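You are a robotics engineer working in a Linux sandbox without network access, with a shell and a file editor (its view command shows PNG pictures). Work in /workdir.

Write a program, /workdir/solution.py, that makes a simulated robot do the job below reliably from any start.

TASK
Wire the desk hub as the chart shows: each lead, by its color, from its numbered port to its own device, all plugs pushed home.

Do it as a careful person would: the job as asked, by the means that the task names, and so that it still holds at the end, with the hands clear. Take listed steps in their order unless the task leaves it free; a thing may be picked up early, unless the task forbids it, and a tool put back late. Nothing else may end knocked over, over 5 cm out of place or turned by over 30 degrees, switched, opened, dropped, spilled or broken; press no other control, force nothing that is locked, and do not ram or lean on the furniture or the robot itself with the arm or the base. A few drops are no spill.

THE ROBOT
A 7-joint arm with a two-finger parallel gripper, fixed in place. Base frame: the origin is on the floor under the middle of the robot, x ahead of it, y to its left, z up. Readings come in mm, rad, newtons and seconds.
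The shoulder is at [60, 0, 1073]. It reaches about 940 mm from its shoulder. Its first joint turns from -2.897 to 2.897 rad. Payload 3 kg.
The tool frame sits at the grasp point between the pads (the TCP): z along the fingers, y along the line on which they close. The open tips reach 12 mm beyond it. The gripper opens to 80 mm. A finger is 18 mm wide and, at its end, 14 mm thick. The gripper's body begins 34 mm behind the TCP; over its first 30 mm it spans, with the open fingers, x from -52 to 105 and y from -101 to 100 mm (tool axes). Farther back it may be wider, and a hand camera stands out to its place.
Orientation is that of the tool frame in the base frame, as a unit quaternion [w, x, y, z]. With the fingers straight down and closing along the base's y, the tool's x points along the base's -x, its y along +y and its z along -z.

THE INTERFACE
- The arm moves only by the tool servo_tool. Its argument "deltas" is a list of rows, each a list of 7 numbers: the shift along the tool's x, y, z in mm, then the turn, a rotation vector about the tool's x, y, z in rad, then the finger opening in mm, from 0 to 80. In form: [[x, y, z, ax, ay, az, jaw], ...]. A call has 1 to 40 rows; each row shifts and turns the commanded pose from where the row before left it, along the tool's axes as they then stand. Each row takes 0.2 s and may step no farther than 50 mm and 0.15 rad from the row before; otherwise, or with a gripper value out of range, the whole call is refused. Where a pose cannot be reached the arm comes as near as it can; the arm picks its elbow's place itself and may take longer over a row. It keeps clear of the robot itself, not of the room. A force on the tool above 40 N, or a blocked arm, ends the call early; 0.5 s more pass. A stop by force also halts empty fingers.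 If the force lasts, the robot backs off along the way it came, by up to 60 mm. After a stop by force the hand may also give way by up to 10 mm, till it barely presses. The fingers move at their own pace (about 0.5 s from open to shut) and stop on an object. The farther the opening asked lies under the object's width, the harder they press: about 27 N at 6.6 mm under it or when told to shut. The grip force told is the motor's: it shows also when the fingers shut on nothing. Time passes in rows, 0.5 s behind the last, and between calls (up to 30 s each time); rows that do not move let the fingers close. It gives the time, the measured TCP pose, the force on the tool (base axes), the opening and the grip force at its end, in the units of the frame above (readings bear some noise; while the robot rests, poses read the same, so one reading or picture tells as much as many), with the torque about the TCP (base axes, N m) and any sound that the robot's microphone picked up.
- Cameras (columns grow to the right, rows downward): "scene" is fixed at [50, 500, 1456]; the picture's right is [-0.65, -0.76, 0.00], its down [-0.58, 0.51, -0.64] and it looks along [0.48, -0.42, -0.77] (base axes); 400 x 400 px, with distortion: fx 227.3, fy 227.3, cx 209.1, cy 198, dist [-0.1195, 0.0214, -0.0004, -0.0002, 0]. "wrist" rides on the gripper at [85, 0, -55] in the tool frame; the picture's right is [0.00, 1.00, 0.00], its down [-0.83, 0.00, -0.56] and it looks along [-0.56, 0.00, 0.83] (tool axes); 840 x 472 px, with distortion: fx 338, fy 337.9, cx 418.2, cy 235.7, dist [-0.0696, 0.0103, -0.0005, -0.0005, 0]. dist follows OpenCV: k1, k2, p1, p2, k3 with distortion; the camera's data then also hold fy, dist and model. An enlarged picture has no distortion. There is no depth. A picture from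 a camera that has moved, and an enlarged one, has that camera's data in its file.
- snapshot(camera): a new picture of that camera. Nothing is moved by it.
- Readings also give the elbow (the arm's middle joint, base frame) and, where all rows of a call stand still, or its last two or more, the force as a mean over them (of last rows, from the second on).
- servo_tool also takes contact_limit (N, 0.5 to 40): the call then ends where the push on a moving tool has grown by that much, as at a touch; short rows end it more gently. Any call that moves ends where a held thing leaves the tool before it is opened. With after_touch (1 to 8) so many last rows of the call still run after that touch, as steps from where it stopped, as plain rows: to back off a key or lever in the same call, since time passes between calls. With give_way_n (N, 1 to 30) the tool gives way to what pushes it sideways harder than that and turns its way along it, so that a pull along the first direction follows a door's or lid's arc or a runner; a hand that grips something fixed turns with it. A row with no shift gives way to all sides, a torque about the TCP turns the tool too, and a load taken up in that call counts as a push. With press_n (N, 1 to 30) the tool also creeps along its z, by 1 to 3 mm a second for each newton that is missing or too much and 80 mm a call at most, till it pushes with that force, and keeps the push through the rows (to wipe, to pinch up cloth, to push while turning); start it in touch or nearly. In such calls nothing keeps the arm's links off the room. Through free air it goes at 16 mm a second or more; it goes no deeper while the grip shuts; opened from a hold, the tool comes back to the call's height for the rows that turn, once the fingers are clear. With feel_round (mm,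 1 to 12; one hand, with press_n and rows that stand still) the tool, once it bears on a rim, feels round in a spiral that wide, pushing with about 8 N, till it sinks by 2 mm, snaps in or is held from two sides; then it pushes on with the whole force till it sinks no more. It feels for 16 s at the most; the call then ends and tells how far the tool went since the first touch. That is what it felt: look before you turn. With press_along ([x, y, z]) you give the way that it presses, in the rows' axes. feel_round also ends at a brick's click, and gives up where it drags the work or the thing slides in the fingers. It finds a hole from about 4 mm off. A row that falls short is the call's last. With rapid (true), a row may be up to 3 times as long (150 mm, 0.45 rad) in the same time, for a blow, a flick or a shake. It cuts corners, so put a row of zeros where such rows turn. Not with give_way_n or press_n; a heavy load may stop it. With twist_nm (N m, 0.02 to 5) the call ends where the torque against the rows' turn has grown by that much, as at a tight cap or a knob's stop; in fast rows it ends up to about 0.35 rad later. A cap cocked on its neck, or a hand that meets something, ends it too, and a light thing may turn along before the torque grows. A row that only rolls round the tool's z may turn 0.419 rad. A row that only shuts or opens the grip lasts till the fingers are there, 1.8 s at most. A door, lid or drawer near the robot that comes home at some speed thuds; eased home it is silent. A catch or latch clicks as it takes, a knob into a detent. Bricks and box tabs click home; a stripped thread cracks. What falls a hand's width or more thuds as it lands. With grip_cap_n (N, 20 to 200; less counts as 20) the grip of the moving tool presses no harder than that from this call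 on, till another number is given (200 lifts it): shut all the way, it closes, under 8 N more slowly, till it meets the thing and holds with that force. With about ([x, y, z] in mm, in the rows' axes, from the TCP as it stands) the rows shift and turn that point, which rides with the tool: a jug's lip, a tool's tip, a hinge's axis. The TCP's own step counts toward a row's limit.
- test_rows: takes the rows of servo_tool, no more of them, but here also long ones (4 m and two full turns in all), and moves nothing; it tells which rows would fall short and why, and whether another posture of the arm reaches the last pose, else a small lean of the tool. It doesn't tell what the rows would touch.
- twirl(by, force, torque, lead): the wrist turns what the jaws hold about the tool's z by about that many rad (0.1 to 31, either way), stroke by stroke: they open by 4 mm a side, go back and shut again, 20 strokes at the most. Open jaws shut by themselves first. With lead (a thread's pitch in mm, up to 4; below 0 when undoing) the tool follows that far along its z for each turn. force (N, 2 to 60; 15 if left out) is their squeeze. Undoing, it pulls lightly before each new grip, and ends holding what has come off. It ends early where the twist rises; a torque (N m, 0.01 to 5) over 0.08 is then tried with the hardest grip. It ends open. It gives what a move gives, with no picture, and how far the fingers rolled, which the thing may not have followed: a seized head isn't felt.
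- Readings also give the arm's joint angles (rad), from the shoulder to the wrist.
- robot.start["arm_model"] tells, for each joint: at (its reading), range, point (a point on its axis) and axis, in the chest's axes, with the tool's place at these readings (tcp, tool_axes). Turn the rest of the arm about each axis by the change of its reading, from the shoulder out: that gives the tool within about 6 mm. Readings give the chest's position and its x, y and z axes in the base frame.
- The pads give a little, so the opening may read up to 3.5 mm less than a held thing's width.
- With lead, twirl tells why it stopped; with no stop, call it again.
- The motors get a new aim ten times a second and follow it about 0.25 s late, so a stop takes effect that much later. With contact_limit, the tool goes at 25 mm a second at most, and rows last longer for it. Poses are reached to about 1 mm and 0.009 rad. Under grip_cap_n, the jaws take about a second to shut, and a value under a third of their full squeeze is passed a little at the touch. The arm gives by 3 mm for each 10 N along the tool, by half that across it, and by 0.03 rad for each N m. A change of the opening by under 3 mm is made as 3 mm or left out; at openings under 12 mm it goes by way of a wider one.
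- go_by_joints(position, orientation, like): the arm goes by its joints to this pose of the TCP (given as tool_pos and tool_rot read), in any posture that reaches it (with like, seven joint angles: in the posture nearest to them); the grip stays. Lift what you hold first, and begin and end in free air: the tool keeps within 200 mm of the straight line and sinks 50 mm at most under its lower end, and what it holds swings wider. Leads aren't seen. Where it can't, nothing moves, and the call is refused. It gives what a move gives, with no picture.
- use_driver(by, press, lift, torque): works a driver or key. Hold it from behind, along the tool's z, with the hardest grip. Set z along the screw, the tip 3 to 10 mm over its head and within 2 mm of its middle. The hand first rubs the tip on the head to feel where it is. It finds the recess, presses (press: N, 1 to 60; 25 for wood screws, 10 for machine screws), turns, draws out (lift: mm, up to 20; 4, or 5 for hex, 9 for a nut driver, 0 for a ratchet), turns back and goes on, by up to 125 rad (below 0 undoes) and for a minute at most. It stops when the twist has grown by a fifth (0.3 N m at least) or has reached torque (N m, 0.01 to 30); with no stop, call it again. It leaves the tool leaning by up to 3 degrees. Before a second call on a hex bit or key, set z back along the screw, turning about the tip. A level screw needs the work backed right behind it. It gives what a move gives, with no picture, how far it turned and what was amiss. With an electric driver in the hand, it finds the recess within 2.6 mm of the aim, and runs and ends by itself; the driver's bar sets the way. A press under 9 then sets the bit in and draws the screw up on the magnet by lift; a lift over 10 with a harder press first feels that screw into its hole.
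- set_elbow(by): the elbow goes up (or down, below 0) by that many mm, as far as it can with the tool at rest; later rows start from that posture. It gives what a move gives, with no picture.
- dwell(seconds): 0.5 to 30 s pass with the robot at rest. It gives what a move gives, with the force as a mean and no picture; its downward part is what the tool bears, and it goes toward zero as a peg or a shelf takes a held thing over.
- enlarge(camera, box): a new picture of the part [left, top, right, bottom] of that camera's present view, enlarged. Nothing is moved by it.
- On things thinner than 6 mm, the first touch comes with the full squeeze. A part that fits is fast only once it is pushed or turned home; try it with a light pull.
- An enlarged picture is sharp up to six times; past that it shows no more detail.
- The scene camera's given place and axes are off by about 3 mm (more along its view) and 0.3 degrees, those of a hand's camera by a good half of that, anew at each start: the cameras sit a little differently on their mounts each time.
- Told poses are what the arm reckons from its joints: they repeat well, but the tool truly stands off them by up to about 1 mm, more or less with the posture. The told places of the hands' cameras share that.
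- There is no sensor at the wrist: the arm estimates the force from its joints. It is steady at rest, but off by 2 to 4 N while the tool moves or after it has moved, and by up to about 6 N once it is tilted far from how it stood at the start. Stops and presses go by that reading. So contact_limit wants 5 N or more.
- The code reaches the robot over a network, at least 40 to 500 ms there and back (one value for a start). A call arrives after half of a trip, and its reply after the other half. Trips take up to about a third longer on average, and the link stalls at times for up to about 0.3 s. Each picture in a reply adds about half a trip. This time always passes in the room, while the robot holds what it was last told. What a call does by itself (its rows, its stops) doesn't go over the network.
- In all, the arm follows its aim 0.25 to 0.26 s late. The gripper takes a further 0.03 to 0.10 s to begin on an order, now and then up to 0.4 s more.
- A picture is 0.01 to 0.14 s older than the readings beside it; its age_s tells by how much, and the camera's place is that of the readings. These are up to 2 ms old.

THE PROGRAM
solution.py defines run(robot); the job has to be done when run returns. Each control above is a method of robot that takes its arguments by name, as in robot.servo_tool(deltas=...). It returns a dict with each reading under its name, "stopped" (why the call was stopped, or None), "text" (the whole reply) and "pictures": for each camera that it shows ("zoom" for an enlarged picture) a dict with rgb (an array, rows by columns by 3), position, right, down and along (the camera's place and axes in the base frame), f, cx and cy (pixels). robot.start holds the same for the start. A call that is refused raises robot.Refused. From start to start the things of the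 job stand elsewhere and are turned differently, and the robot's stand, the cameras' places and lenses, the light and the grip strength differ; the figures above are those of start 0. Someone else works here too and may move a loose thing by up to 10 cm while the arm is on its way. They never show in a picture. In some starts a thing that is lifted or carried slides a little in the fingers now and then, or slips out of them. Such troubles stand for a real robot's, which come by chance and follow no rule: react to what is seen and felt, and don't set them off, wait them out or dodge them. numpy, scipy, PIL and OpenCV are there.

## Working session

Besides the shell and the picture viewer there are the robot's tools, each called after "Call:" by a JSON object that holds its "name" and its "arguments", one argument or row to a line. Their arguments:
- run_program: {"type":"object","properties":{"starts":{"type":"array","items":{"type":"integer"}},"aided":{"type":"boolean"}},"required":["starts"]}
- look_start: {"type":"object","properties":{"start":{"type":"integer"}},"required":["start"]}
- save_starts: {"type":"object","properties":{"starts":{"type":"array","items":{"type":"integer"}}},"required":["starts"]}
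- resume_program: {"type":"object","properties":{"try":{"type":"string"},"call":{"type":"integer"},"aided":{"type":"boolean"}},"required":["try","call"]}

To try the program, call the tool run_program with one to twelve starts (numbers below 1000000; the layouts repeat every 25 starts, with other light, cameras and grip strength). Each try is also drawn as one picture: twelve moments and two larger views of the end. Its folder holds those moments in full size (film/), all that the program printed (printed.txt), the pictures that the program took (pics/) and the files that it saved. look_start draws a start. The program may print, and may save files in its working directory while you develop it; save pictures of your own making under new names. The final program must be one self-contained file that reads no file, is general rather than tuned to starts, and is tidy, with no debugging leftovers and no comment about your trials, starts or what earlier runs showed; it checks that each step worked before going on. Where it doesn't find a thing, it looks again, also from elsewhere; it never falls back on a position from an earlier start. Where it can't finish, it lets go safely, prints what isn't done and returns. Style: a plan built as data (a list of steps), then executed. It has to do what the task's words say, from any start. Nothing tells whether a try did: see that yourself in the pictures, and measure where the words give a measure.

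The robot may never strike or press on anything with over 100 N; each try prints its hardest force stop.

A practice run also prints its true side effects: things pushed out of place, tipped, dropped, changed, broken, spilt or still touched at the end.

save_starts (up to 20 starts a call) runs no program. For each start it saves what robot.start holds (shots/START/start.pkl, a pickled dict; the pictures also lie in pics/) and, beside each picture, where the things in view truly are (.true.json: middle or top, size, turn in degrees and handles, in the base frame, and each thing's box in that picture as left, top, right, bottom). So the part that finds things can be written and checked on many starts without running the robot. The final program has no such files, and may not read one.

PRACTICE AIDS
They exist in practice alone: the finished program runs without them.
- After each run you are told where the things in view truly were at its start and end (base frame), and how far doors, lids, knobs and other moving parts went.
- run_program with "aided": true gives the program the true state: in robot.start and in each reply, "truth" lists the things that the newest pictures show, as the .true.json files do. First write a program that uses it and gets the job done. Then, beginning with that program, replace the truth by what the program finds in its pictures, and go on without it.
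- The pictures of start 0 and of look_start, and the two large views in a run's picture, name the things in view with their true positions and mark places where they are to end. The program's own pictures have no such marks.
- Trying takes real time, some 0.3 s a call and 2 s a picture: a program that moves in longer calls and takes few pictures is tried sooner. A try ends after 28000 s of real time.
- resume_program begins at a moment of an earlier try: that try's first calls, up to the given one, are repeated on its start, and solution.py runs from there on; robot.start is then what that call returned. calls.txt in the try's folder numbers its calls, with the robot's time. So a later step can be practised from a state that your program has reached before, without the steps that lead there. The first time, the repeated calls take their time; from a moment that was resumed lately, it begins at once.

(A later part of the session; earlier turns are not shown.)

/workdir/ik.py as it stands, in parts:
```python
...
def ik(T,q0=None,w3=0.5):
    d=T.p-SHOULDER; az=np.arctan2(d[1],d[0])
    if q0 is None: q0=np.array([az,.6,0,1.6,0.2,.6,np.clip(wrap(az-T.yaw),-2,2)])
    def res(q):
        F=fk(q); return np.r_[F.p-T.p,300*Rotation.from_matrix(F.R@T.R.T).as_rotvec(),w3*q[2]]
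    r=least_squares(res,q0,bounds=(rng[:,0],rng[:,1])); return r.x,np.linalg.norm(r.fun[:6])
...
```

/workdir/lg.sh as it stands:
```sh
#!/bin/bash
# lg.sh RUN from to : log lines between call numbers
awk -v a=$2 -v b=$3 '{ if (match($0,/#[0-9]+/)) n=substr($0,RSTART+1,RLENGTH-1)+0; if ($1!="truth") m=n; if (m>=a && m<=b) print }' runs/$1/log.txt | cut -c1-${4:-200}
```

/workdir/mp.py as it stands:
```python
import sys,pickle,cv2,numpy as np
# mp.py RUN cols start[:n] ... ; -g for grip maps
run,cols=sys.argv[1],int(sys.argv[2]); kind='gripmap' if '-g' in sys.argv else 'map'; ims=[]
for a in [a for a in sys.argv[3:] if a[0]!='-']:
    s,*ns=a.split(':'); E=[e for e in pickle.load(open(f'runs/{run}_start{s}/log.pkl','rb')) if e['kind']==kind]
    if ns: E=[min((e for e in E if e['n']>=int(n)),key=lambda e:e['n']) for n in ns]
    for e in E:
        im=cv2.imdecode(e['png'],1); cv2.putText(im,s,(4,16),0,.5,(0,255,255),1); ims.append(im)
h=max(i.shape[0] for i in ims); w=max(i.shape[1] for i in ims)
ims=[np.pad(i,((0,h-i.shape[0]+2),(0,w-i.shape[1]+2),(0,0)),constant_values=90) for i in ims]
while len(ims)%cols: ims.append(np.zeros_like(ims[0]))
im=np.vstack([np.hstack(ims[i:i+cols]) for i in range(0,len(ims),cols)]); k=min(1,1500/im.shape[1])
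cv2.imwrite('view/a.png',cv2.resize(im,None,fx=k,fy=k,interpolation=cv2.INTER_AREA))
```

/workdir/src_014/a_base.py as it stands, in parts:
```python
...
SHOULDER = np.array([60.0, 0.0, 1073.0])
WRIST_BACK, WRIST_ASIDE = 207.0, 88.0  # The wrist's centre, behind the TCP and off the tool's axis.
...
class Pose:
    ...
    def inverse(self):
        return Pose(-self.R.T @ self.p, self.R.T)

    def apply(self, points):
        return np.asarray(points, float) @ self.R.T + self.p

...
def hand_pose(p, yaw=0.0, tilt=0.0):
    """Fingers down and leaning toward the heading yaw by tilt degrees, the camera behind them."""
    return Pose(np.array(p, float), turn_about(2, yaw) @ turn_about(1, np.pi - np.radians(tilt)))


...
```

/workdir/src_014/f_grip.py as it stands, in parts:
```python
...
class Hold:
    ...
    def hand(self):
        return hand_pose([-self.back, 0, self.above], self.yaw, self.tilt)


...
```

```bash
cd /workdir && sed -i "s/re.search('POP|feel|STOP|tug|survey|LOST|H\\\\\[|MISS',s)/re.search(r'POP|STOP|tug|survey|LOST|H\\\\[|MISS',s)/" sm.py && python3 sm.py 014 -b 9 10 11 14 15 17 | cut -c1-200; python3 mp.py 014 2 2:500:284 4:311:538 7:456:557 8:265:422
```

```text
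== 9
   ok: orange>VIDEO orange>port6 white>port2 white>LIGHT red>DRIVE
161 red>port1 (-59,12,5@-61 m.003) NOGRIP PULL#173 [-102,89@-58 -169,172 c9.9 w1.9 x
   ok: red>port1 yellow>port3
238 yellow>CARDS (-34,316,6@38 m.004) NOGRIP PULL#250 None cinf x
250 yellow>CARDS (-34,316,6@38 m.005) NOGRIP PULL#262 None cinf x
262 yellow>CARDS (-34,316,6@38 m.004) NOGRIP PULL#274 None cinf x
274 yellow>CARDS (-34,316,5@38 m.005) NOGRIP PULL#286 None cinf x
286 green>port4 (-8,-300,6@-26 m.003) NOGRIP PULL#299 None cinf x
299 green>port4 (-8,-300,6@-26 m.003) NOGRIP PULL#311 None cinf x
311 green>port4 (-8,-300,6@-26 m.003) NOGRIP PULL#323 None cinf x
323 green>port4 (-8,-300,6@-27 m.004) NOGRIP PULL#335 None cinf x
   ok: green>MIC
361 blue>FAN (-118,-189,5@28 m.003) NOGRIP PULL#373 [-222,-243@26 -320,-340 c7.9 w1.9 x
   ok: blue>FAN
411 blue>port5 (-143,-135,5@27 m.006) NOGRIP PULL#423 [-229,-220@-103 -266,-348 c13.4 w2.2 x
   ok: blue>port5
466 yellow>CARDS (-34,316,6@37 m.005) NOGRIP PULL#479 None cinf x
   ok: yellow>CARDS
506 green>port4 (-34,-290,6@-44 m.003) NOGRIP PULL#519 [-197,-233@-31 -114,-15 c41.9 w1.9 x
531 green>port4 (-9,-113,6@-38 m.003) NOGRIP PULL#550 None cinf x
550 green>port4 (-8,-113,6@-38 m.003) NOGRIP PULL#562 [-196,-65@50 -218,-207 c49.2 w1.8 x
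573 green>port4 survey (-181,-48,6@77 m.003) b17t20y0o23c0.8 w16.0 OK
   seats #640 
== 10
   ok: red>DRIVE
63 red>port1 (-134,14,6@-14 m.006) NOGRIP PULL#76 [-190,100@-98 -182,153 c14.4 w2.4 x
   ok: red>port1
117 green>port4 (-81,-259,5@-2 m.003) NOGRIP PULL#130 [-259,-248@4 -251,-435 c10.9 w2.4 x
   ok: green>port4 green>MIC
196 blue>port5 (-27,-183,6@12 m.003) NOGRIP PULL#208 [-149,-169@-30 -261,-206 c8.7 w2.4 x
   ok: blue>port5 blue>FAN
271 orange>VIDEO (-54,-47,6@-34 m.006) NOGRIP PULL#283 [-217,-40@-5 -210,146 c15.9 w2.4 x
   ok: orange>VIDEO
324 orange>port6 (-38,17,6@21 m.004) NOGRIP PULL#336 None cinf x
336 orange>port6 (-38,17,6@21 m.004) NOGRIP PULL#348 None cinf x
348 orange>port6 (-38,17,6@21 m.004) NOGRIP PULL#360 None cinf x
360 orange>port6 (-38,17,6@21 m.005) NOGRIP PULL#372 None cinf x
   ok: white>port2 white>LIGHT yellow>port3
454 yellow>CARDS (-49,324,6@42 m.004) NOGRIP PULL#466 None cinf x
466 yellow>CARDS (-49,324,5@42 m.005) NOGRIP PULL#478 None cinf x
478 yellow>CARDS (-49,324,6@42 m.004) NOGRIP PULL#490 None cinf x
490 yellow>CARDS (-49,324,5@42 m.005) NOGRIP PULL#502 None cinf x
502 orange>port6 (-38,17,6@21 m.005) NOGRIP PULL#514 None cinf x
514 orange>port6 (-38,17,6@21 m.005) NOGRIP PULL#526 None cinf x
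526 orange>port6 (-38,17,6@21 m.005) NOGRIP PULL#538 None cinf x
538 orange>port6 (-38,17,6@21 m.004) b30t9y0o23c27.5 w16.0 cov H[-4,0.3,1.6,p0,e0.60] feel MISS H[-12,0.7,-4.0,p5,e0.69] ASKEW lay_down x
574 yellow>CARDS (-49,324,5@43 m.005) NOGRIP PULL#586 None cinf x
586 yellow>CARDS (-49,324,5@43 m.005) NOGRIP PULL#598 None cinf x
598 yellow>CARDS (-49,324,5@43 m.005) b30t4y-12o31c19.7 w13.2 cov H[-4,-0.1,2.0,p2,e0.25] feel OK
625 orange>port6 POP#626 (-78,4,7@23 m.009) b20t20y0o23c0.7 w16.0 feel OK
   seats #660 red>DRIVE:None
660 red>DRIVE (0,340,12@12 m.049) b30t29y-12o31c0.0 w13.6 tug#673 tug#674 tug#675 CARRYFAIL lay_down tug#676 tug#677 tug#678 CARRYFAIL x
   seats #717 
   ok: red>DRIVE
== 11
   ok: red>DRIVE red>port1
84 orange>VIDEO (-94,-101,6@-0 m.003) NOGRIP PULL#96 [-262,-102@-7 -269,85 c7.8 w2.2 x
   ok: orange>VIDEO orange>port6 blue>FAN blue>port5
214 green>port4 (-141,-236,5@-9 m.046) ERR[-22.3,17.3,-2.2,-16.0] NOGRIP PULL#226 [-258,-221@-3 -326,-289 c6.4 w2.4 x
237 green>port4 (-149,-206,5@2 m.007) NOGRIP PULL#255 [-227,-209@5 -310,-231 c6.5 w1.8 x
   ok: green>port4 green>MIC
319 white>port2 (-102,161,6@-3 m.004) NOGRIP PULL#332 [-189,169@-16 -287,131 c5.7 w2.0 x
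   ok: white>port2 white>LIGHT
395 yellow>port3 (-93,316,5@57 m.005) NOGRIP PULL#407 [-227,150@123 -338,295 c42.5 w2.4 x
420 yellow>port3 (-135,176,7@-18 m.007) NOGRIP PULL#439 [-209,200@-21 -306,238 c5.8 w1.8 tug#446 x
451 yellow>port3 (-169,160,6@-37 m.004) NOGRIP PULL#463 [-241,210@-32 -308,248 c4.1 w2.2 x
   seats #538 
   ok: yellow>port3 yellow>CARDS
== 14
   ok: white>port2 white>LIGHT
82 red>DRIVE (-68,65,6@6 m.008) NOGRIP PULL#94 [-175,69@-19 -182,181 c14.0 w3.0 tug#100 x
105 red>DRIVE (-73,48,6@-19 m.006) NOGRIP PULL#117 [-173,88@-27 -270,20 c12.6 w2.9 tug#123 x
128 red>DRIVE (-75,44,6@-20 m.005) NOGRIP PULL#140 [-236,118@-18 -288,-39 c14.5 w2.6 x
151 red>DRIVE (-157,23,6@154 m.074) ERR[-14.9,0.1,-0.8,-177.8] NOGRIP PULL#163 None cinf x
163 red>port1 (-101,1,6@19 m.026) NOGRIP PULL#175 [-156,-18@19 -283,4 c6.1 w2.2 x
   ok: red>port1 blue>port5
240 blue>FAN (-97,-233,6@-9 m.004) NOGRIP PULL#252 [-180,-207@-43 -232,-139 c3.6 w2.2 x
   ok: blue>FAN green>port4
320 green>MIC (-34,-321,6@-51 m.003) NOGRIP PULL#332 None cinf x
332 green>MIC (-34,-322,5@-52 m.002) NOGRIP PULL#344 None cinf x
344 green>MIC (-34,-321,5@-51 m.002) NOGRIP PULL#356 None cinf x
356 green>MIC (-34,-322,5@-51 m.002) NOGRIP PULL#368 None cinf x
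   ok: orange>VIDEO
393 orange>port6 (-32,-37,6@14 m.013) NOGRIP PULL#405 [-132,-74@33 -245,-97 c13.6 w2.6 x
   ok: orange>port6 yellow>port3
471 yellow>CARDS (-53,348,5@64 m.003) NOGRIP PULL#490 [-98,257@59 -194,206 c3.8 w2.2 x
   ok: yellow>CARDS red>DRIVE
559 green>MIC (-35,-322,5@-60 m.002) NOGRIP PULL#573 None cinf x
573 green>MIC (-36,-322,6@-60 m.002) NOGRIP PULL#585 None cinf x
585 green>MIC (-36,-322,6@-60 m.002) NOGRIP PULL#597 None cinf x
597 green>MIC (-35,-322,5@-60 m.002) NOGRIP PULL#609 None cinf x
609 green>MIC (-35,-322,5@-60 m.002) NOGRIP PULL#621 None cinf x
621 green>MIC (-35,-322,5@-60 m.002) NOGRIP PULL#633 None cinf x
633 green>MIC (-36,-322,5@-60 m.002) NOGRIP PULL#645 None cinf x
645 green>MIC (-35,-322,5@-60 m.002) NOGRIP PULL#657 None cinf x
== 15
   ok: orange>VIDEO orange>port6 red>DRIVE red>port1
142 blue>FAN (-47,-202,6@-11 m.003) b28t29y0o28c0.0 w12.8 H[5,1.4,0.4,p-1,e0.26] OK
   ok: blue>port5 green>port4
223 green>MIC (-104,-307,6@-50 m.003) NOGRIP PULL#235 [-202,-105@57 -74,22 c18.7 w1.6 x
246 green>MIC (-164,-197,8@-93 m.008) NOGRIP PULL#264 [-170,-0@-100 -147,127 c14.9 w2.0 x
277 green>MIC (-149,-40,6@-79 m.005) b20t20y0o28c0.0 w12.8 H[1,1.1,0.3,p-4,e0.67] feel OK
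   ok: white>port2 white>LIGHT
362 yellow>port3 (-104,288,6@5 m.005) NOGRIP PULL#374 [-182,281@5 -265,273 c4.9 w1.2 x
   ok: yellow>port3
411 yellow>CARDS (-119,346,6@68 m.002) NOGRIP PULL#424 [-187,171@63 -150,164 c32.6 w1.2 x
436 yellow>CARDS (-126,339,6@74 m.003) NOGRIP PULL#449 None cinf x
449 yellow>CARDS (-126,339,6@74 m.003) NOGRIP PULL#461 None cinf x
461 yellow>CARDS (-126,339,6@74 m.003) NOGRIP PULL#473 None cinf x
473 yellow>CARDS (-126,339,6@74 m.003) NOGRIP PULL#485 None cinf x
485 yellow>CARDS (-126,339,6@74 m.003) b15t14y12o23c13.9 w12.8 H[-0,1.3,1.3,p1,e0.74] feel OK
   seats #519 
== 17
   ok: red>DRIVE red>port1 blue>FAN
112 blue>port5 (-122,-124,5@14 m.020) NOGRIP PULL#124 [-200,-159@-125 -133,-242 c6.5 w2.2 x
   ok: blue>port5
166 orange>VIDEO (-14,-83,6@12 m.003) NOGRIP PULL#178 [-165,-128@9 -263,-16 c8.1 w2.5 x
   ok: orange>VIDEO
216 orange>port6 (-52,-20,6@38 m.005) NOGRIP PULL#228 [-122,-73@32 -190,-95 c3.0 w2.9 x
   ok: orange>port6
267 green>port4 (-114,-301,5@-31 m.006) NOGRIP PULL#279 [-206,-244@-37 -288,-236 c3.8 w2.2 x
   ok: green>port4
317 green>MIC (-165,-330,5@-79 m.003) b20t20y0o28c0.0 w13.2 H[-0,0.0,-0.2,p-4,e0.72] feel OK
   ok: white>port2 white>LIGHT
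400 yellow>port3 (-28,322,6@14 m.005) NOGRIP PULL#412 [-153,291@21 -265,358 c7.6 w2.9 x
   ok: yellow>port3
450 yellow>CARDS (-96,356,6@70 m.003) NOGRIP PULL#463 None cinf x
463 yellow>CARDS (-96,356,6@70 m.003) NOGRIP PULL#475 None cinf x
475 yellow>CARDS (-96,356,6@70 m.003) NOGRIP PULL#487 None cinf x
487 yellow>CARDS (-96,355,6@70 m.003) NOGRIP PULL#499 None cinf x
499 yellow>CARDS (-96,356,5@70 m.003) NOGRIP PULL#511 None cinf x
   seats #548 
   ok: yellow>CARDS
```

View /workdir/view/a.png

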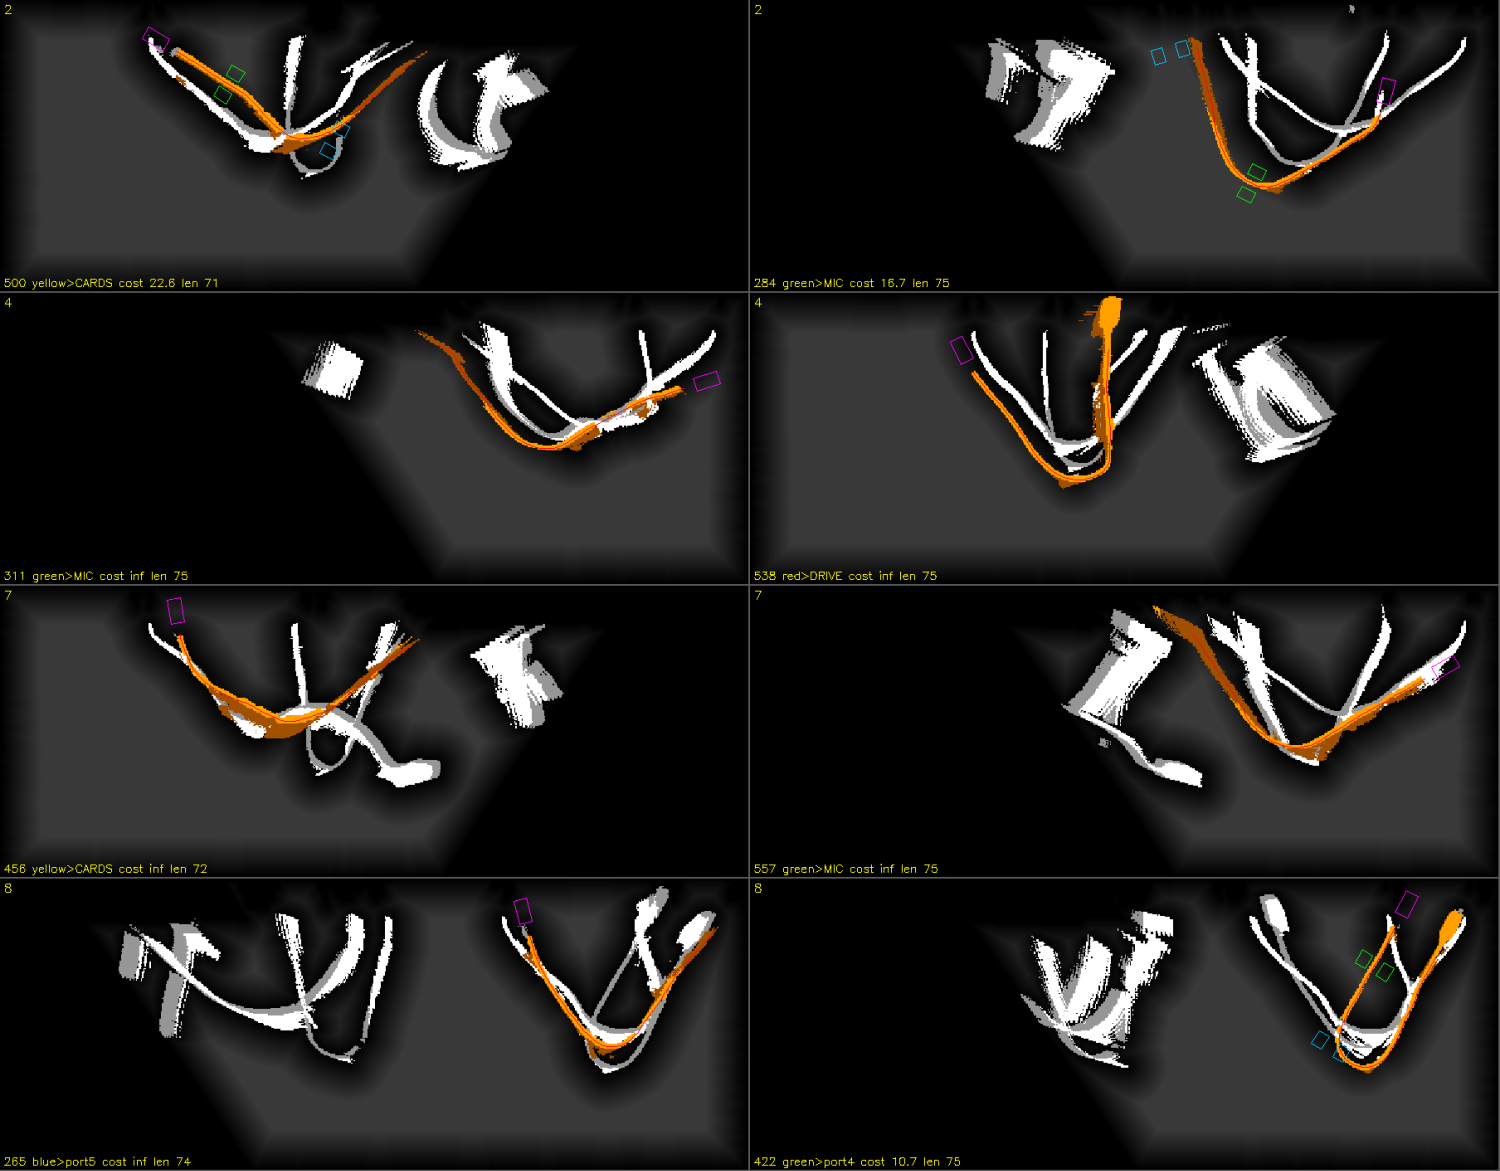

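```bash
cd /workdir && cat > t8.py <<'EOF'
import re,sys,glob,numpy as np
PAT=r'\[(\w+) (\w+)\]:Plug\(\w+ \[\s*(\S+)\s+(\S+)\s+\S+?\s*\]@(\S+)'
SY=dict(port1=85,port2=51,port3=17,port4=-17,port5=-51,port6=-85,DRIVE=341,CARDS=253,LIGHT=165,MIC=-165,VIDEO=-253,FAN=-341)
rows=[]
for d in sorted(glob.glob('runs/01[14]_*')):
    pose={}; seated={}; pend={}; cur=None
    for l in open(d+'/log.txt'):
        if m:=re.match(r'> #(\d+) connect \[ (\w+)>(\w+)\]',l): cur=(m[2],'wide' if 'port' in m[3] else 'small',m[3])
        if 'note_plugs' in l:
            for c,e,x,y,a in re.findall(PAT,l):
                pose[c,e]=(float(x),float(y),float(a))
                if (c,e) in pend and cur and cur[:2]==(c,e): rows.append((c,d[5:8]+':'+d.split('start')[1],)+pend.pop((c,e))+(pose[c,e],))
        if 'connect  -> True' in l and cur[0] not in seated:
            seated[cur[0]]=1; o=(cur[0],'small' if cur[1]=='wide' else 'wide')
            if o in pose: pend[o]=(cur[2],pose[cur[:2]],pose[o])
f=lambda p:'%4.0f,%4.0f@%3.0f'%p
import pickle; pickle.dump([(r[0],SY[r[2]],*r[3:]) for r in rows],open('swing.pkl','wb'))
for r in sorted(rows):
    if r[1].startswith('014') and r[0] in sys.argv[1:]: print(r[0][:3],r[1][4:],r[2],f(r[3]),'|',f(r[4]),'->',f(r[5]))
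print(len(rows))
EOF
python3 t8.py yellow green white red blue orange
```

```text
blu 0 port5 -109,-171@ -0 | -109,-230@ -0 -> -108,-233@-10
blu 10 port5 -135,-199@ 16 |  -89,-229@ 21 ->  -88,-236@-24
blu 11 FAN  -35,-218@-16 |  -16,-162@-24 ->  -12,-152@ 22
blu 14 port5 -104,-170@  5 |  -98,-230@  5 ->  -97,-233@ -9
blu 15 FAN  -47,-202@-11 |  -35,-143@-11 ->  -34,-142@ -8
blu 17 FAN -169,-181@-36 | -132,-133@-37 -> -122,-124@ 14
blu 2 port5  -80,-199@ 33 |  -49,-250@ 31 ->  -44,-254@ 15
blu 4 FAN -100,-197@  5 | -105,-137@  6 -> -104,-132@ 20
blu 5 FAN -123,-192@ -3 | -120,-132@ -3 -> -121,-124@ 45
blu 7 FAN  -10,-132@ 25 |  -36, -78@ 25 ->  -38, -77@ 39
blu 8 FAN  -10,-164@ 14 |  -24,-106@ 14 ->  -24,-106@ 14
blu 9 FAN -218,-275@ 25 | -143,-135@ 27 -> -143,-135@ 27
gre 0 port4  -65,-286@ -7 |  -75,-335@  0 ->  -83,-338@-69
gre 10 port4 -146,-293@ 51 |  -89,-310@ 48 -> -114,-298@-56
gre 11 port4 -233,-215@ 12 | -211,-250@ 19 -> -208,-264@-78
gre 14 port4  -16,-259@-18 |  -34,-316@-18 ->  -34,-321@-51
gre 15 port4 -133,-243@ 30 | -103,-296@ 30 -> -104,-307@-50
gre 17 port4 -185,-272@-22 | -158,-328@-23 -> -165,-330@-79
gre 2 port4 -181,-253@ 36 | -102,-236@ 44 ->  -95,-250@-15
gre 4 port4 -159,-296@  6 |  -87,-354@  0 -> -101,-345@-72
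gre 5 port4 -148,-250@ 21 | -126,-306@ 21 -> -129,-315@-61
gre 7 port4 -152,-296@ 11 |  -72,-351@  6 ->  -90,-330@-60
gre 8 port4 -100,-229@-31 |  -44,-331@-27 ->  -45,-335@-55
gre 9 MIC  -34,-354@-26 |   -8,-300@-27 ->  -34,-290@-44
ora 0 VIDEO   -8, -92@ 16 |  -25, -34@ 16 ->  -26, -32@ 25
ora 10 VIDEO -124,   4@-86 |  -46,  13@-75 ->  -38,  17@ 21
ora 11 VIDEO -172, -52@-54 | -108, -37@-50 -> -101, -27@ 21
ora 14 VIDEO  -42, -96@ 10 |  -32, -40@ -0 ->  -32, -37@ 14
ora 15 VIDEO  -37, -98@-13 |  -24, -39@-12 ->  -24, -35@ 22
ora 17 VIDEO -119, -80@-25 |  -50, -25@-15 ->  -52, -20@ 38
ora 2 VIDEO  -12,-106@  0 |  -12, -46@ -0 ->  -11, -43@ 18
ora 4 VIDEO  -66, -94@ 16 |  -82, -36@ 16 ->  -84, -33@ 37
ora 5 VIDEO -138, -87@-12 | -125, -28@-11 -> -126, -18@ 49
ora 7 VIDEO -149, -79@-10 |  -86, -64@-22 ->  -86, -54@ 37
ora 8 VIDEO  -39, -70@-23 |  -16, -15@-23 ->  -16,  -9@ 23
ora 9 VIDEO  -74, -87@  3 |  -77, -27@  3 ->  -79, -23@ 37
red 0 DRIVE  -54,  80@-18 |  -72,  23@-18 ->  -93,  44@-61
red 10 DRIVE -122,  72@-12 | -134,  14@-13 -> -134,  14@-14
red 11 DRIVE -134,  98@ 15 | -118,  40@ 15 -> -122,  34@-67
red 14 port1 -224,  -8@ -9 | -129,   9@-24 -> -149,  -5@-95
red 15 DRIVE  -66,  79@-33 |  -99,  29@-34 -> -103,  29@-61
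red 17 DRIVE -127,  74@ 18 | -102,  18@ 15 -> -109,  19@-70
red 2 DRIVE  -88,  72@  5 |  -83,  12@  5 ->  -92,  15@-69
red 4 DRIVE  -76,  94@ 21 |  -55,  38@ 21 ->  -61,  33@-60
red 5 DRIVE -116,  92@-21 |  -61,  23@-12 ->  -63,  16@-56
red 7 DRIVE  -70,  28@ 49 |  -17, -20@ 33 ->  -53,   8@-28
red 8 DRIVE  -57,  98@-14 |  -72,  40@-15 ->  -76,  38@-33
red 9 DRIVE  -70,  92@  4 |  -66,  32@  4 ->  -59,  12@-61
whi 0 port2  -62, 208@-32 |  -92, 238@-25 ->  -80, 257@ 11
whi 10 port2  -36, 133@-19 |  -23, 192@-13 ->  -20, 188@-30
whi 11 port2 -198, 140@  7 |  -78, 217@-15 ->  -70, 213@-18
whi 14 port2  -92, 177@ 30 | -125, 228@ 32 -> -125, 227@ 32
whi 15 port2 -135, 165@ 30 | -169, 209@ 36 -> -170, 212@ 55
whi 17 port2  -54, 187@-17 |  -17, 235@-18 ->  -16, 236@-15
whi 2 port2  -53, 150@-16 |  -36, 207@-17 ->  -35, 207@-18
whi 4 port2  -62, 196@ -3 |  -58, 256@ -3 ->  -57, 258@  4
whi 5 port2  -98, 161@ 29 | -127, 214@ 29 -> -128, 216@ 42
whi 7 port2 -138, 128@-37 | -102, 177@-36 ->  -94, 192@ 28
whi 8 LIGHT -155, 130@ 19 | -134, 106@ 24 -> -110,  75@-32
whi 9 port2 -145, 104@-32 | -112, 155@-32 -> -103, 171@ 26
yel 0 port3  -75, 271@-19 |  -53, 302@-31 ->  -56, 311@ 53
yel 10 port3  -50, 252@  1 |  -52, 312@  2 ->  -49, 324@ 42
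yel 11 port3 -231, 204@-31 | -134, 365@ 12 -> -150, 339@ 75
yel 14 port3  -12, 328@ 17 |  -30, 385@ 16 ->  -53, 347@ 64
yel 15 port3 -186, 281@  8 | -110, 348@  5 -> -119, 346@ 68
yel 17 port3 -140, 330@ -9 |  -76, 378@-11 ->  -96, 356@ 70
yel 2 port3 -113, 348@-28 |  -15, 365@-27 ->  -38, 346@ 59
yel 4 port3 -112, 346@-36 |  -14, 344@-44 ->  -25, 337@ 55
yel 5 port3 -139, 321@-22 |  -86, 360@-13 ->  -98, 356@ 65
yel 7 port3  -12, 239@-25 |  -20, 303@-33 ->  -15, 312@ 10
yel 8 port3 -129, 340@-27 |  -25, 349@-29 ->  -42, 344@ 56
yel 9 port3  -80, 243@-32 |  -48, 294@-33 ->  -34, 316@ 38
136
```

```bash
cd /workdir && python3 pv.py 014_start2 3 0.58 2:496 2:516 15:446 17:460 8:418 8:445 2>&1 | tail -1
```

```text
(no output)
```

View /workdir/view/a.png

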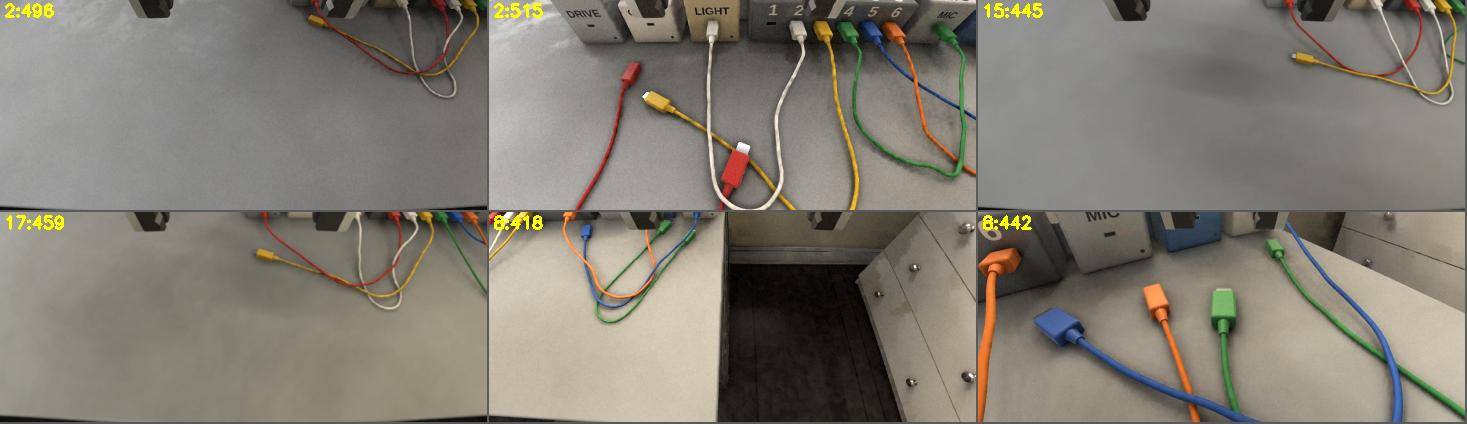

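```bash
cd /workdir && ./lg.sh 014_start0 360 372 170 | grep -v note_pl; echo; ./lg.sh 014_start8 589 599 190 | grep -v note_pl; echo; ./lg.sh 014_start2 504 512 190; grep -h "  rig" runs/014_start{0,8,9}/log.txt; python3 mp.py 014 6 -g 15:436 17:450 0:357 4:298 9:286 9:238 7:316 5:293 11:319 15:362 10:63 9:411
```

```text
  < #363 locate  -> [Plug(green [ -82.6 -337.5    5.3]@-69 w13.8 m0.002 roll1 pitch-1) [v359 v361 v363]] 
    truth #363 in plug axes [-15.9  -0.4  -0.5] dyaw -0.0 tilt 90
  < #363 choose_grip  -> [Hold(b20.0 a8.7 t9.0 y0) 28.00] tol 1.0 crowd 0.0
      #366 t576 servo p[ -89.4 -319.1   79.6] F[3.6 0.6 0.6] w27.5    
  < #367 is_still_there  -> True 
      #368 t577 servo p[ -90.3 -318.6   30.3] F[ 2.4 -0.8  0.5] w27.5    
      #369 t578 servo p[ -89.9 -318.9   29.1] F[ 1.6 -0.3 -0.3] w27.5 {'contact_limit': 6}  stopped in row 4: the force on the tool changed by as much as was asked; the c
  < #369 grasp  -> False 
      #370 t579 servo p[ -90.  -318.8   29.6] F[ 0.2 -0.5  0.9] w27.5    
      #371 t580 servo p[ -89.8 -318.6   59. ] F[ 3.1  0.6 -1.7] w27.5    
      #372 t582 servo p[-108.9 -318.6  150.5] F[ 2.4 -0.1  1.2] w27.5    

  < #592 locate  -> [Plug(red [-101.   264.7    5.6]@6 w14.3 m0.003 roll3 pitch-1) [v588 v590 v592]] 
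    truth #592 in plug axes [-16.4   1.3  -1.3] dyaw 0.1 tilt 90
  < #592 choose_grip  -> [Hold(b20.0 a10.3 t29.0 y0) 28.00] tol 1.0 crowd 0.1
      #594 t956 servo p[-120.8  262.2   81.2] F[-0.1 -1.4  0.3] w27.5    
  < #595 is_still_there  -> True 
      #596 t957 servo p[-119.7  262.4   53.9] F[-0.4 -1.2  0.8] w27.5    
      #597 t958 servo p[-119.8  262.2   49.5] F[ 1.5 -1.2  0.4] w27.5    
      #598 t959 servo p[-119.7  262.4   46.9] F[ 1.2 -1.5  0.8] w27.5    
  < #598 grasp  -> False 
      #599 t960 servo p[-119.7  262.4   46.9] F[ 1.2 -1.5  0.9] w27.5    

      #504 t866 servo p[-99.9 244.9  27.9] F[-0.1  1.7  1.6] w16.2    
      #505 t868 servo p[-100.1  244.9   12.3] F[0.4 1.2 2.8] w16.2 {'contact_limit': 6}   
      #506 t869 servo p[-100.1  245.    12.4] F[0.2 1.2 2.8] w1.8    
  < #506 grasp  -> True 
      #507 t876 servo p[-157.2  135.4   21.5] F[1.8 1.9 1.1] w1.8 {'contact_limit': 7.2}  stopped in row 29: the force on the tool changed by as much as was asked; the commanded pose now lie
      #508 t877 servo p[-157.5  135.9   15.7] F[2.6 1.1 3.2] w1.8 {'contact_limit': 6}   
      #509 t878 servo p[-155.8  135.6   16.2] F[3.3 0.4 2.2] w15.3    
      #510 t879 servo p[-157.1  135.3   45.1] F[1.7 2.3 0.5] w15.6    
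      #511 t882 servo p[-157.3  129.6  124.3] F[ 6.1 -2.1 -1.4] w9.3  pop stopped in row 4: the force on the tool passed its limit at 62 N (the readings are from after the stop); the c 
      #512 t884 servo p[-145.2  125.5  123.3] F[-1.2  0.5  1.1] w73.5  pop stopped in row 1: the force on the tool passed its limit at 44 N (the readings are from after the stop); the c 
  < #512 draw_out  -> None 
  < #512 connect  -> False 
> #512 connect [ yellow>CARDS]
  rig [647.3 350.9 740.1]@45 mount [-0.1 -0.4 -0.2]
  rig [ 279.1 -577.   740.3]@-45 mount [ 1.  -1.3 -1.3]
  rig [260.7 605.7 740.1]@90 mount [ 1.8 -0.3 -0.4]
```

View /workdir/view/a.png

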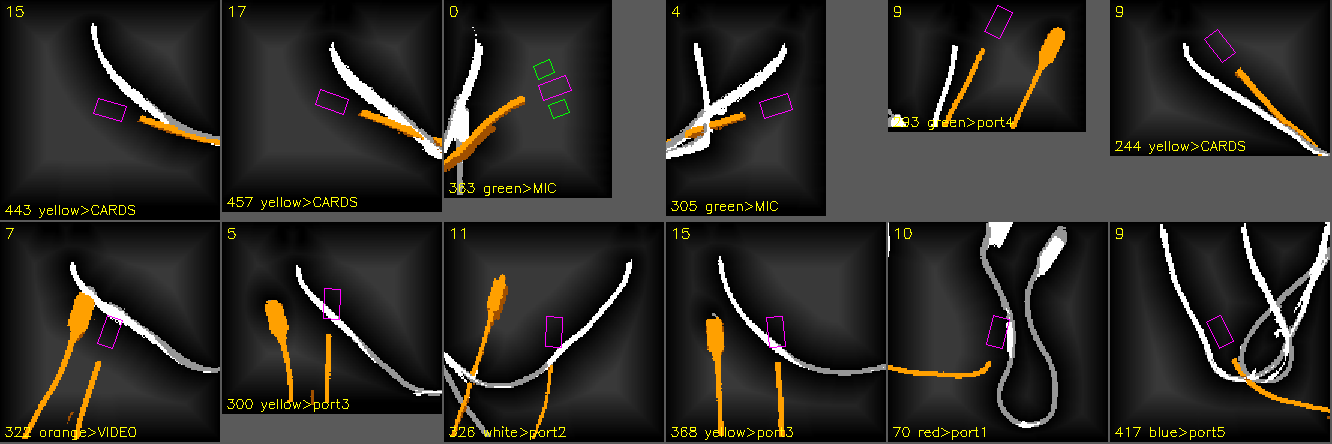

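```bash
cd /workdir && grep -E "^ *(594|596|597|598)\b" runs/014_start8/calls.txt | cut -c1-600; grep -n -B1 -A8 "^596" runs/014_start8/calls.txt | head -5 | cut -c1-400; for s in 0 2 4 5 7 8 9 10 11 14 15 17; do grep -h "  rig" runs/014_start$s/log.txt | head -1 | python3 -c "
import sys,re,numpy as np
l=sys.stdin.read(); v=[float(x) for x in re.findall(r'-?\d+\.?\d*',l)[:4]]; a=np.radians(v[3]); d=np.array([60-v[0],-v[1]]); print($s,round(d@[np.cos(a),np.sin(a)]),round(d@[-np.sin(a),np.cos(a)]),end='; ')"; done; python3 - <<'EOF'
import pickle,numpy as np
s=pickle.load(open('/workdir/shots/8/start.pkl','rb')); 
for j in s['arm_model']['joints'] if 'joints' in s['arm_model'] else s['arm_model'].items(): print(j)
EOF
cat ik.py | head -40
```

```text
594 955.9 s servo_tool
596 957.4 s servo_tool
597 958.3 s servo_tool
598 959.2 s servo_tool
595-595 956.0 s snapshot
596:596 957.4 s servo_tool
597-597 958.3 s servo_tool
598-598 959.2 s servo_tool
599-599 960.0 s servo_tool
0 -663 167; 2 -664 217; 4 -614 167; 5 -665 167; 7 -656 200; 8 -563 253; 9 -606 201; 10 -654 200; 11 -663 217; 14 -713 68; 15 -713 167; 17 -656 250; ('at', [-0.93585, -0.0576, -0.0274, 2.19772, -0.00262, 1.00217, -0.9615])
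('range', [[-2.86234, 2.86234], [-1.72788, 1.72788], [-2.86234, 2.86234], [0.10472, 3.03687], [-2.86234, 2.86234], [-0.57596, 3.12414], [-3.64774, 2.07694]])
('point', [[60.0, 0.0, 0.0], [60.0, 0.0, 0.0], [49.2, 14.7, 315.5], [96.2, -53.0, 320.2], [306.5, -354.9, 182.7], [306.5, -354.9, 182.7], [356.7, -427.0, 75.7]])
('axis', [[0.0, 0.0, 1.0], [0.8051, 0.5932, 0.0], [-0.0342, 0.0464, 0.9983], [0.821, 0.571, 0.0016], [0.4816, -0.691, -0.539], [0.8201, 0.5722, -0.0007], [-0.0009, 0.0002, -1.0]])
('slides', [False, False, False, False, False, False, False])
('tcp', [356.6, -427.0, -24.3])
('tool_axes', [[-1.0, 0.0002, 0.0009], [0.0002, 1.0, 0.0002], [-0.0009, 0.0002, -1.0]])
import pickle
exec(open('src/a_base.py').read())
M=pickle.load(open('shots/0/start.pkl','rb'))['arm_model']
at=np.array(M['at']);P=np.array(M['point'])+[0,0,1073];A=np.array(M['axis']);A/=np.linalg.norm(A,axis=1)[:,None];rng=np.array(M['range'])
def fk(q):
    T=Pose(np.zeros(3),np.eye(3))
    for i in range(7):
        R=Rotation.from_rotvec(A[i]*(q[i]-at[i])).as_matrix(); T=T@Pose(P[i]-R@P[i],R)
    return T@Pose(np.array(M['tcp'])+[0,0,1073],np.array(M['tool_axes']).T)
def ik(T,q0=None,w3=0.5):
    d=T.p-SHOULDER; az=np.arctan2(d[1],d[0])
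    if q0 is None: q0=np.array([az,.6,0,1.6,0.2,.6,np.clip(wrap(az-T.yaw),-2,2)])
    def res(q):
        F=fk(q); return np.r_[F.p-T.p,300*Rotation.from_matrix(F.R@T.R.T).as_rotvec(),w3*q[2]]
    r=least_squares(res,q0,bounds=(rng[:,0],rng[:,1])); return r.x,np.linalg.norm(r.fun[:6])
if __name__=='__main__':
  for nm,rig in (('6',level_pose([363,600,740],np.radians(90))),('17',level_pose([311,658,740],np.radians(90))),('1',level_pose([683,382,740],np.radians(45))),('14',level_pose([609,460,740],np.radians(45)))):
    for y,tilts in((-340,(30,34)),(-252,(20,30))):
      for t in tilts:
        out=[]
        for roll in (0,8,15,22,30):
            T=rig@Pose(np.array([-20,y,36.]),turn_about(0,-np.radians(roll)))@hand_pose([0,0,10],0,t)
            q,e=ik(T); out.append(f'{roll}: j4={q[3]:.2f} e={e:.1f}')
        print(nm,y,t,' | '.join(out))
```

```bash
cd /workdir && cat > t9.py <<'EOF'
import re,sys,glob,numpy as np
rows=[]
for d in sorted(glob.glob(f'runs/{sys.argv[1]}_*')):
    L=open(d+'/log.txt').read()
    for m in re.finditer(r'plug_in \[ (\S+) .*?(?=plug_in  ->)',L,re.S):
        for k in re.finditer(r'socket off (.*?)\n.*?line_up  -> \[\s*(\S+)\s+(\S+)\s+(\S+?)\s*\](.*?)push_home  -> (\w+)',m[0],re.S):
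            h=np.array([float(k[i]) for i in (2,3,4)]); st=[]
            for c in re.finditer(r'#(\d+) t\d+ servo p\[\s*(\S+)\s+(\S+)\s+(\S+?)\s*\] F\[\s*(\S+)\s+(\S+)\s+(\S+?)\s*\] w\S+ (\{.*?\})(.*)',k[5]):
                p=np.array([float(c[i]) for i in (2,3,4)])-h
                st.append(('f' if 'feel' in c[8] else 'p')+'(%.1f %.1f %.1f|%.0f%s%s)'%(*p,float(c[5]),' S' if 'snap' in c[9] else '',' st' if 'stopped' in c[9] and 'feel' not in c[8] else ''))
            rows.append((d.split('start')[1],m[1],k[1],' '.join(st),k[6]))
for r in rows:
    if re.search(sys.argv[2],r[0]+':'+r[1]): print(*r)
EOF
python3 t9.py 014 'VIDEO|^(0|8|4):red|^14:.*(CARDS|port2)|^2:' | cut -c1-190
```

```text
0 red>DRIVE [ 0.  -0.1  0.4] p(-4.6 -0.1 -0.2|4 st) f(-2.7 0.3 4.2|-6) p(0.8 0.4 4.2|1 S st) True
0 red>port1 [0.  0.  0.7] p(-6.0 -0.2 0.1|2 st) f(-5.0 1.1 1.6|1) p(-1.0 0.3 0.9|-19 S) True
0 orange>VIDEO [0.  0.4 0.3] p(-3.1 0.0 0.0|4 st) f(-2.2 0.1 0.0|0 S) True
10 orange>VIDEO [0.  0.  0.7] p(-6.3 -0.6 -0.2|-1 st) f(-4.0 1.6 1.1|-0) p(-1.6 -0.2 0.4|-22 S) True
11 orange>VIDEO [0.  0.3 0.2] p(-5.6 -0.2 -0.1|-2 st) f(-2.8 -0.6 0.2|-1 S) True
14 white>port2 [ 0.   0.7 -0.2] p(-4.8 -0.1 0.2|1 st) p(0.3 0.4 0.2|-14 S) True
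14 orange>VIDEO [0.  0.5 0.4] p(-6.0 -0.7 -0.1|-1 st) f(-1.9 0.8 0.5|-0 S) True
14 yellow>CARDS [0.  0.4 0.4] p(-3.5 0.2 0.0|2 st) f(-2.3 0.0 -0.2|-0 S) True
15 orange>VIDEO [0.  0.2 0.5] p(-7.1 -0.4 0.0|-3 st) f(-4.5 2.1 0.9|-0) p(-1.1 0.1 0.4|-25 S) True
17 orange>VIDEO [ 0.   0.1 -0.2] p(-6.7 -0.9 0.3|-4 st) f(-6.1 0.5 0.4|-2) p(-2.2 -0.5 0.3|-25 S) True
2 red>DRIVE [0.  0.2 0.1] p(-5.1 0.5 0.4|-1 st) f(-3.8 0.5 1.5|-3) p(0.3 1.1 0.5|-18 S) True
2 red>port1 [ 0.  -0.   0.6] p(-4.7 -0.2 -0.3|-4 st) p(-0.3 0.1 -0.3|-20 S) True
2 blue>port5 [ 0.  -0.   0.5] p(-5.5 0.0 0.1|0 st) p(-0.2 -0.2 0.1|-15 S) True
2 blue>FAN [0.  0.6 0.4] p(-5.7 -0.2 -0.2|-2 st) p(-1.6 -0.2 -0.1|-20 S) True
2 orange>VIDEO [0.  0.1 0.5] p(-6.4 -0.8 -0.2|-2 st) f(-2.1 0.4 -0.1|-1 S) True
2 orange>port6 [ 0.  -0.1  0.5] p(-7.2 0.1 -0.3|0 st) f(-5.1 0.8 1.1|-1) p(-1.7 -0.1 0.2|-26 S) True
2 green>port4 [ 0.  -0.   0.7] p(-4.9 -0.1 -0.4|-2 st) p(-0.4 -0.3 -0.5|-20 S) True
2 green>MIC [0.  0.2 0.3] p(-4.5 -0.2 -0.2|-5 st) f(-3.2 1.2 0.3|-3) p(-0.5 -0.1 -0.1|-22 S) True
2 white>port2 [ 0.   0.3 -0.3] p(-6.1 0.3 0.0|-2 st) f(-4.7 1.1 0.7|-2) p(0.2 0.1 0.0|-21 S) True
2 white>LIGHT [ 0.   0.2 -0.2] p(-5.0 0.3 -0.5|-2 st) p(0.1 0.3 -0.2|-18 S) True
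2 yellow>port3 [ 0.   0.1 -0.1] p(-6.0 0.0 0.4|-1 st) f(-4.2 0.2 1.3|-1) p(-1.2 0.0 0.7|-24 S) True
2 yellow>CARDS [0.  0.5 0.2] p(-3.6 0.3 -0.2|-0 st) f(-2.2 0.0 0.0|-2 S) True
2 red>DRIVE [0.  0.1 0.1] p(-4.3 -0.2 -0.2|0 st) f(-3.0 1.0 1.6|-7) p(0.0 1.0 1.8|-31 S) True
2 red>port1 [0.  0.2 0.4] p(-3.4 0.4 -0.8|3 st) p(-1.1 0.0 -0.8|-17 S) True
4 red>DRIVE [ 0.  -0.2  0.5] p(-4.2 -0.4 -0.3|-0 st) f(-0.7 -1.0 2.7|-4 S) True
4 red>port1 [0.  0.6 0.3] p(-6.2 0.3 -0.1|2 st) f(-2.5 0.9 5.8|-9) p(6.0 -0.4 6.5|-19) p(11.0 0.0 6.8|-18) False
4 red>port1 [0.  0.5 0.3] p(-4.8 -0.1 0.3|2 st) p(0.8 -0.3 0.4|-19 S) True
4 orange>VIDEO [ 0.  -0.1  0.3] p(-7.1 -0.5 0.3|-2 st) f(-5.6 1.4 0.6|0) p(-0.8 -0.2 0.4|-18 S) True
4 red>DRIVE [ 0.  -0.2  0.4] p(-5.5 0.1 -0.3|-1 st) f(-2.5 0.5 -2.3|-8) p(0.1 0.1 -1.7|-0 S st) True
4 red>port1 [0.  0.4 0.8] p(-7.4 0.2 0.2|-2 st) f(-5.8 0.7 3.6|1) p(-0.4 0.4 2.0|-18 S) True
5 orange>VIDEO [0.  0.2 0.5] p(-5.3 0.2 0.5|1 st) f(-2.9 -0.2 0.6|3 S) True
7 orange>VIDEO [0.  0.2 0.2] p(-7.6 -0.5 0.4|1 st) f(-3.9 0.3 1.3|-0 S) True
8 orange>VIDEO [0.  0.6 0.5] p(-5.4 -0.4 0.2|-2 st) f(-1.7 1.0 0.4|0 S) True
8 red>DRIVE [0.  0.7 0.3] p(-2.5 0.2 0.0|-10) p(0.1 0.1 0.0|-18 S) True
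8 red>port1 [0.  0.6 0.4] p(-6.3 0.0 -0.1|-1 st) f(-5.6 0.0 1.2|-2) p(-1.0 0.0 0.8|-20 S) True
8 orange>VIDEO [0.  0.4 0.4] p(-7.0 -0.6 0.1|-2 st) f(-2.5 0.4 0.1|-1 S) True
9 orange>VIDEO [0.  0.2 0.3] p(-5.6 -0.1 0.3|-0 st) f(-2.9 0.0 0.5|-2 S) True
```

```bash
cd /workdir && cat > t10.py <<'EOF'
from ik import *
def q6(hand):
    along,*across=(hand.inverse().apply(SHOULDER)+[0,0,WRIST_BACK])[::-1]
    a=np.hypot(*across)-WRIST_ASIDE; d=np.hypot(along,a)
    return np.arctan2(a,-along)-np.arccos(np.clip((392.8**2+d*d-326.6**2)/(2*392.8*d),-1,1))+0.21, d
for r,z,t,yaw in((443,47,29,0),(443,16,29,0),(470,16,29,0),(400,15,20,0),(420,15,20,0),(340,13,0,0),(360,13,4,0),(380,15,20,70),(350,15,20,90),(300,13,-14,0),(700,15,20,0),(400,150,29,0),(330,250,0,0)):
    h=hand_pose([60+r,0,740+z],np.radians(yaw),t); q,e=ik(h); print(r,z,t,yaw,q.round(2),round(e,1),np.round(q6(h),2))
EOF
python3 t10.py; grep -n "check_seats" runs/014_start{0,8}/log.txt | cut -c1-90
```

```text
443 47 29 0 [-0.    0.47  0.    2.75  0.   -0.58 -0.  ] 3.4 [-1.8000e-01  3.0393e+02]
443 16 29 0 [-0.    0.56  0.    2.69  0.   -0.58 -0.  ] 14.4 [-2.5000e-01  3.2014e+02]
470 16 29 0 [-0.    0.6   0.    2.63  0.   -0.58 -0.  ] 4.7 [-1.8000e-01  3.4288e+02]
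400 15 20 0 [ 0.19  0.46 -0.11  2.38  2.86  0.05 -2.76] 0.0 [-8.0000e-02  2.9044e+02]
420 15 20 0 [ 0.14  0.49 -0.07  2.31  2.86  0.01 -2.78] 0.0 [-3.0000e-02  3.0759e+02]
340 13 0 0 [ 0.15  0.34 -0.    2.8   0.63  0.   -0.48] 0.0 [  0.4  276.18]
360 13 4 0 [ 0.24  0.39 -0.    2.69  1.17 -0.02 -0.94] 0.0 [  0.32 284.19]
380 15 20 70 [ 0.05  0.36 -0.    2.6   1.46  0.32 -2.61] 0.0 [  0.37 301.85]
350 15 20 90 [ 0.02  0.33 -0.    2.67  1.21  0.37 -2.74] 0.0 [  0.51 293.26]
300 13 -14 0 [-0.    0.27 -0.    2.82 -0.    0.29  0.  ] 0.0 [  0.71 282.2 ]
700 15 20 0 [ 0.    0.85 -0.    1.8   0.    0.14 -0.  ] 0.0 [5.6000e-01 5.6768e+02]
400 150 29 0 [-0.   -0.03 -0.    2.99 -0.   -0.33  0.  ] 0.0 [1.000e-01 2.271e+02]
330 250 0 0 [-0.   -0.58  0.    2.85 -0.    0.87  0.  ] 0.0 [  1.29 271.92]
runs/014_start0/log.txt:653:  < #634 check_seats  -> {blue>FAN:1.00 orange>VIDEO:None blue
runs/014_start8/log.txt:498:  < #468 check_seats  -> {blue>FAN:0.50 orange>VIDEO:None gree
runs/014_start8/log.txt:621:  < #626 check_seats  -> {yellow>CARDS:2.00 yellow>port3:0.50 
```

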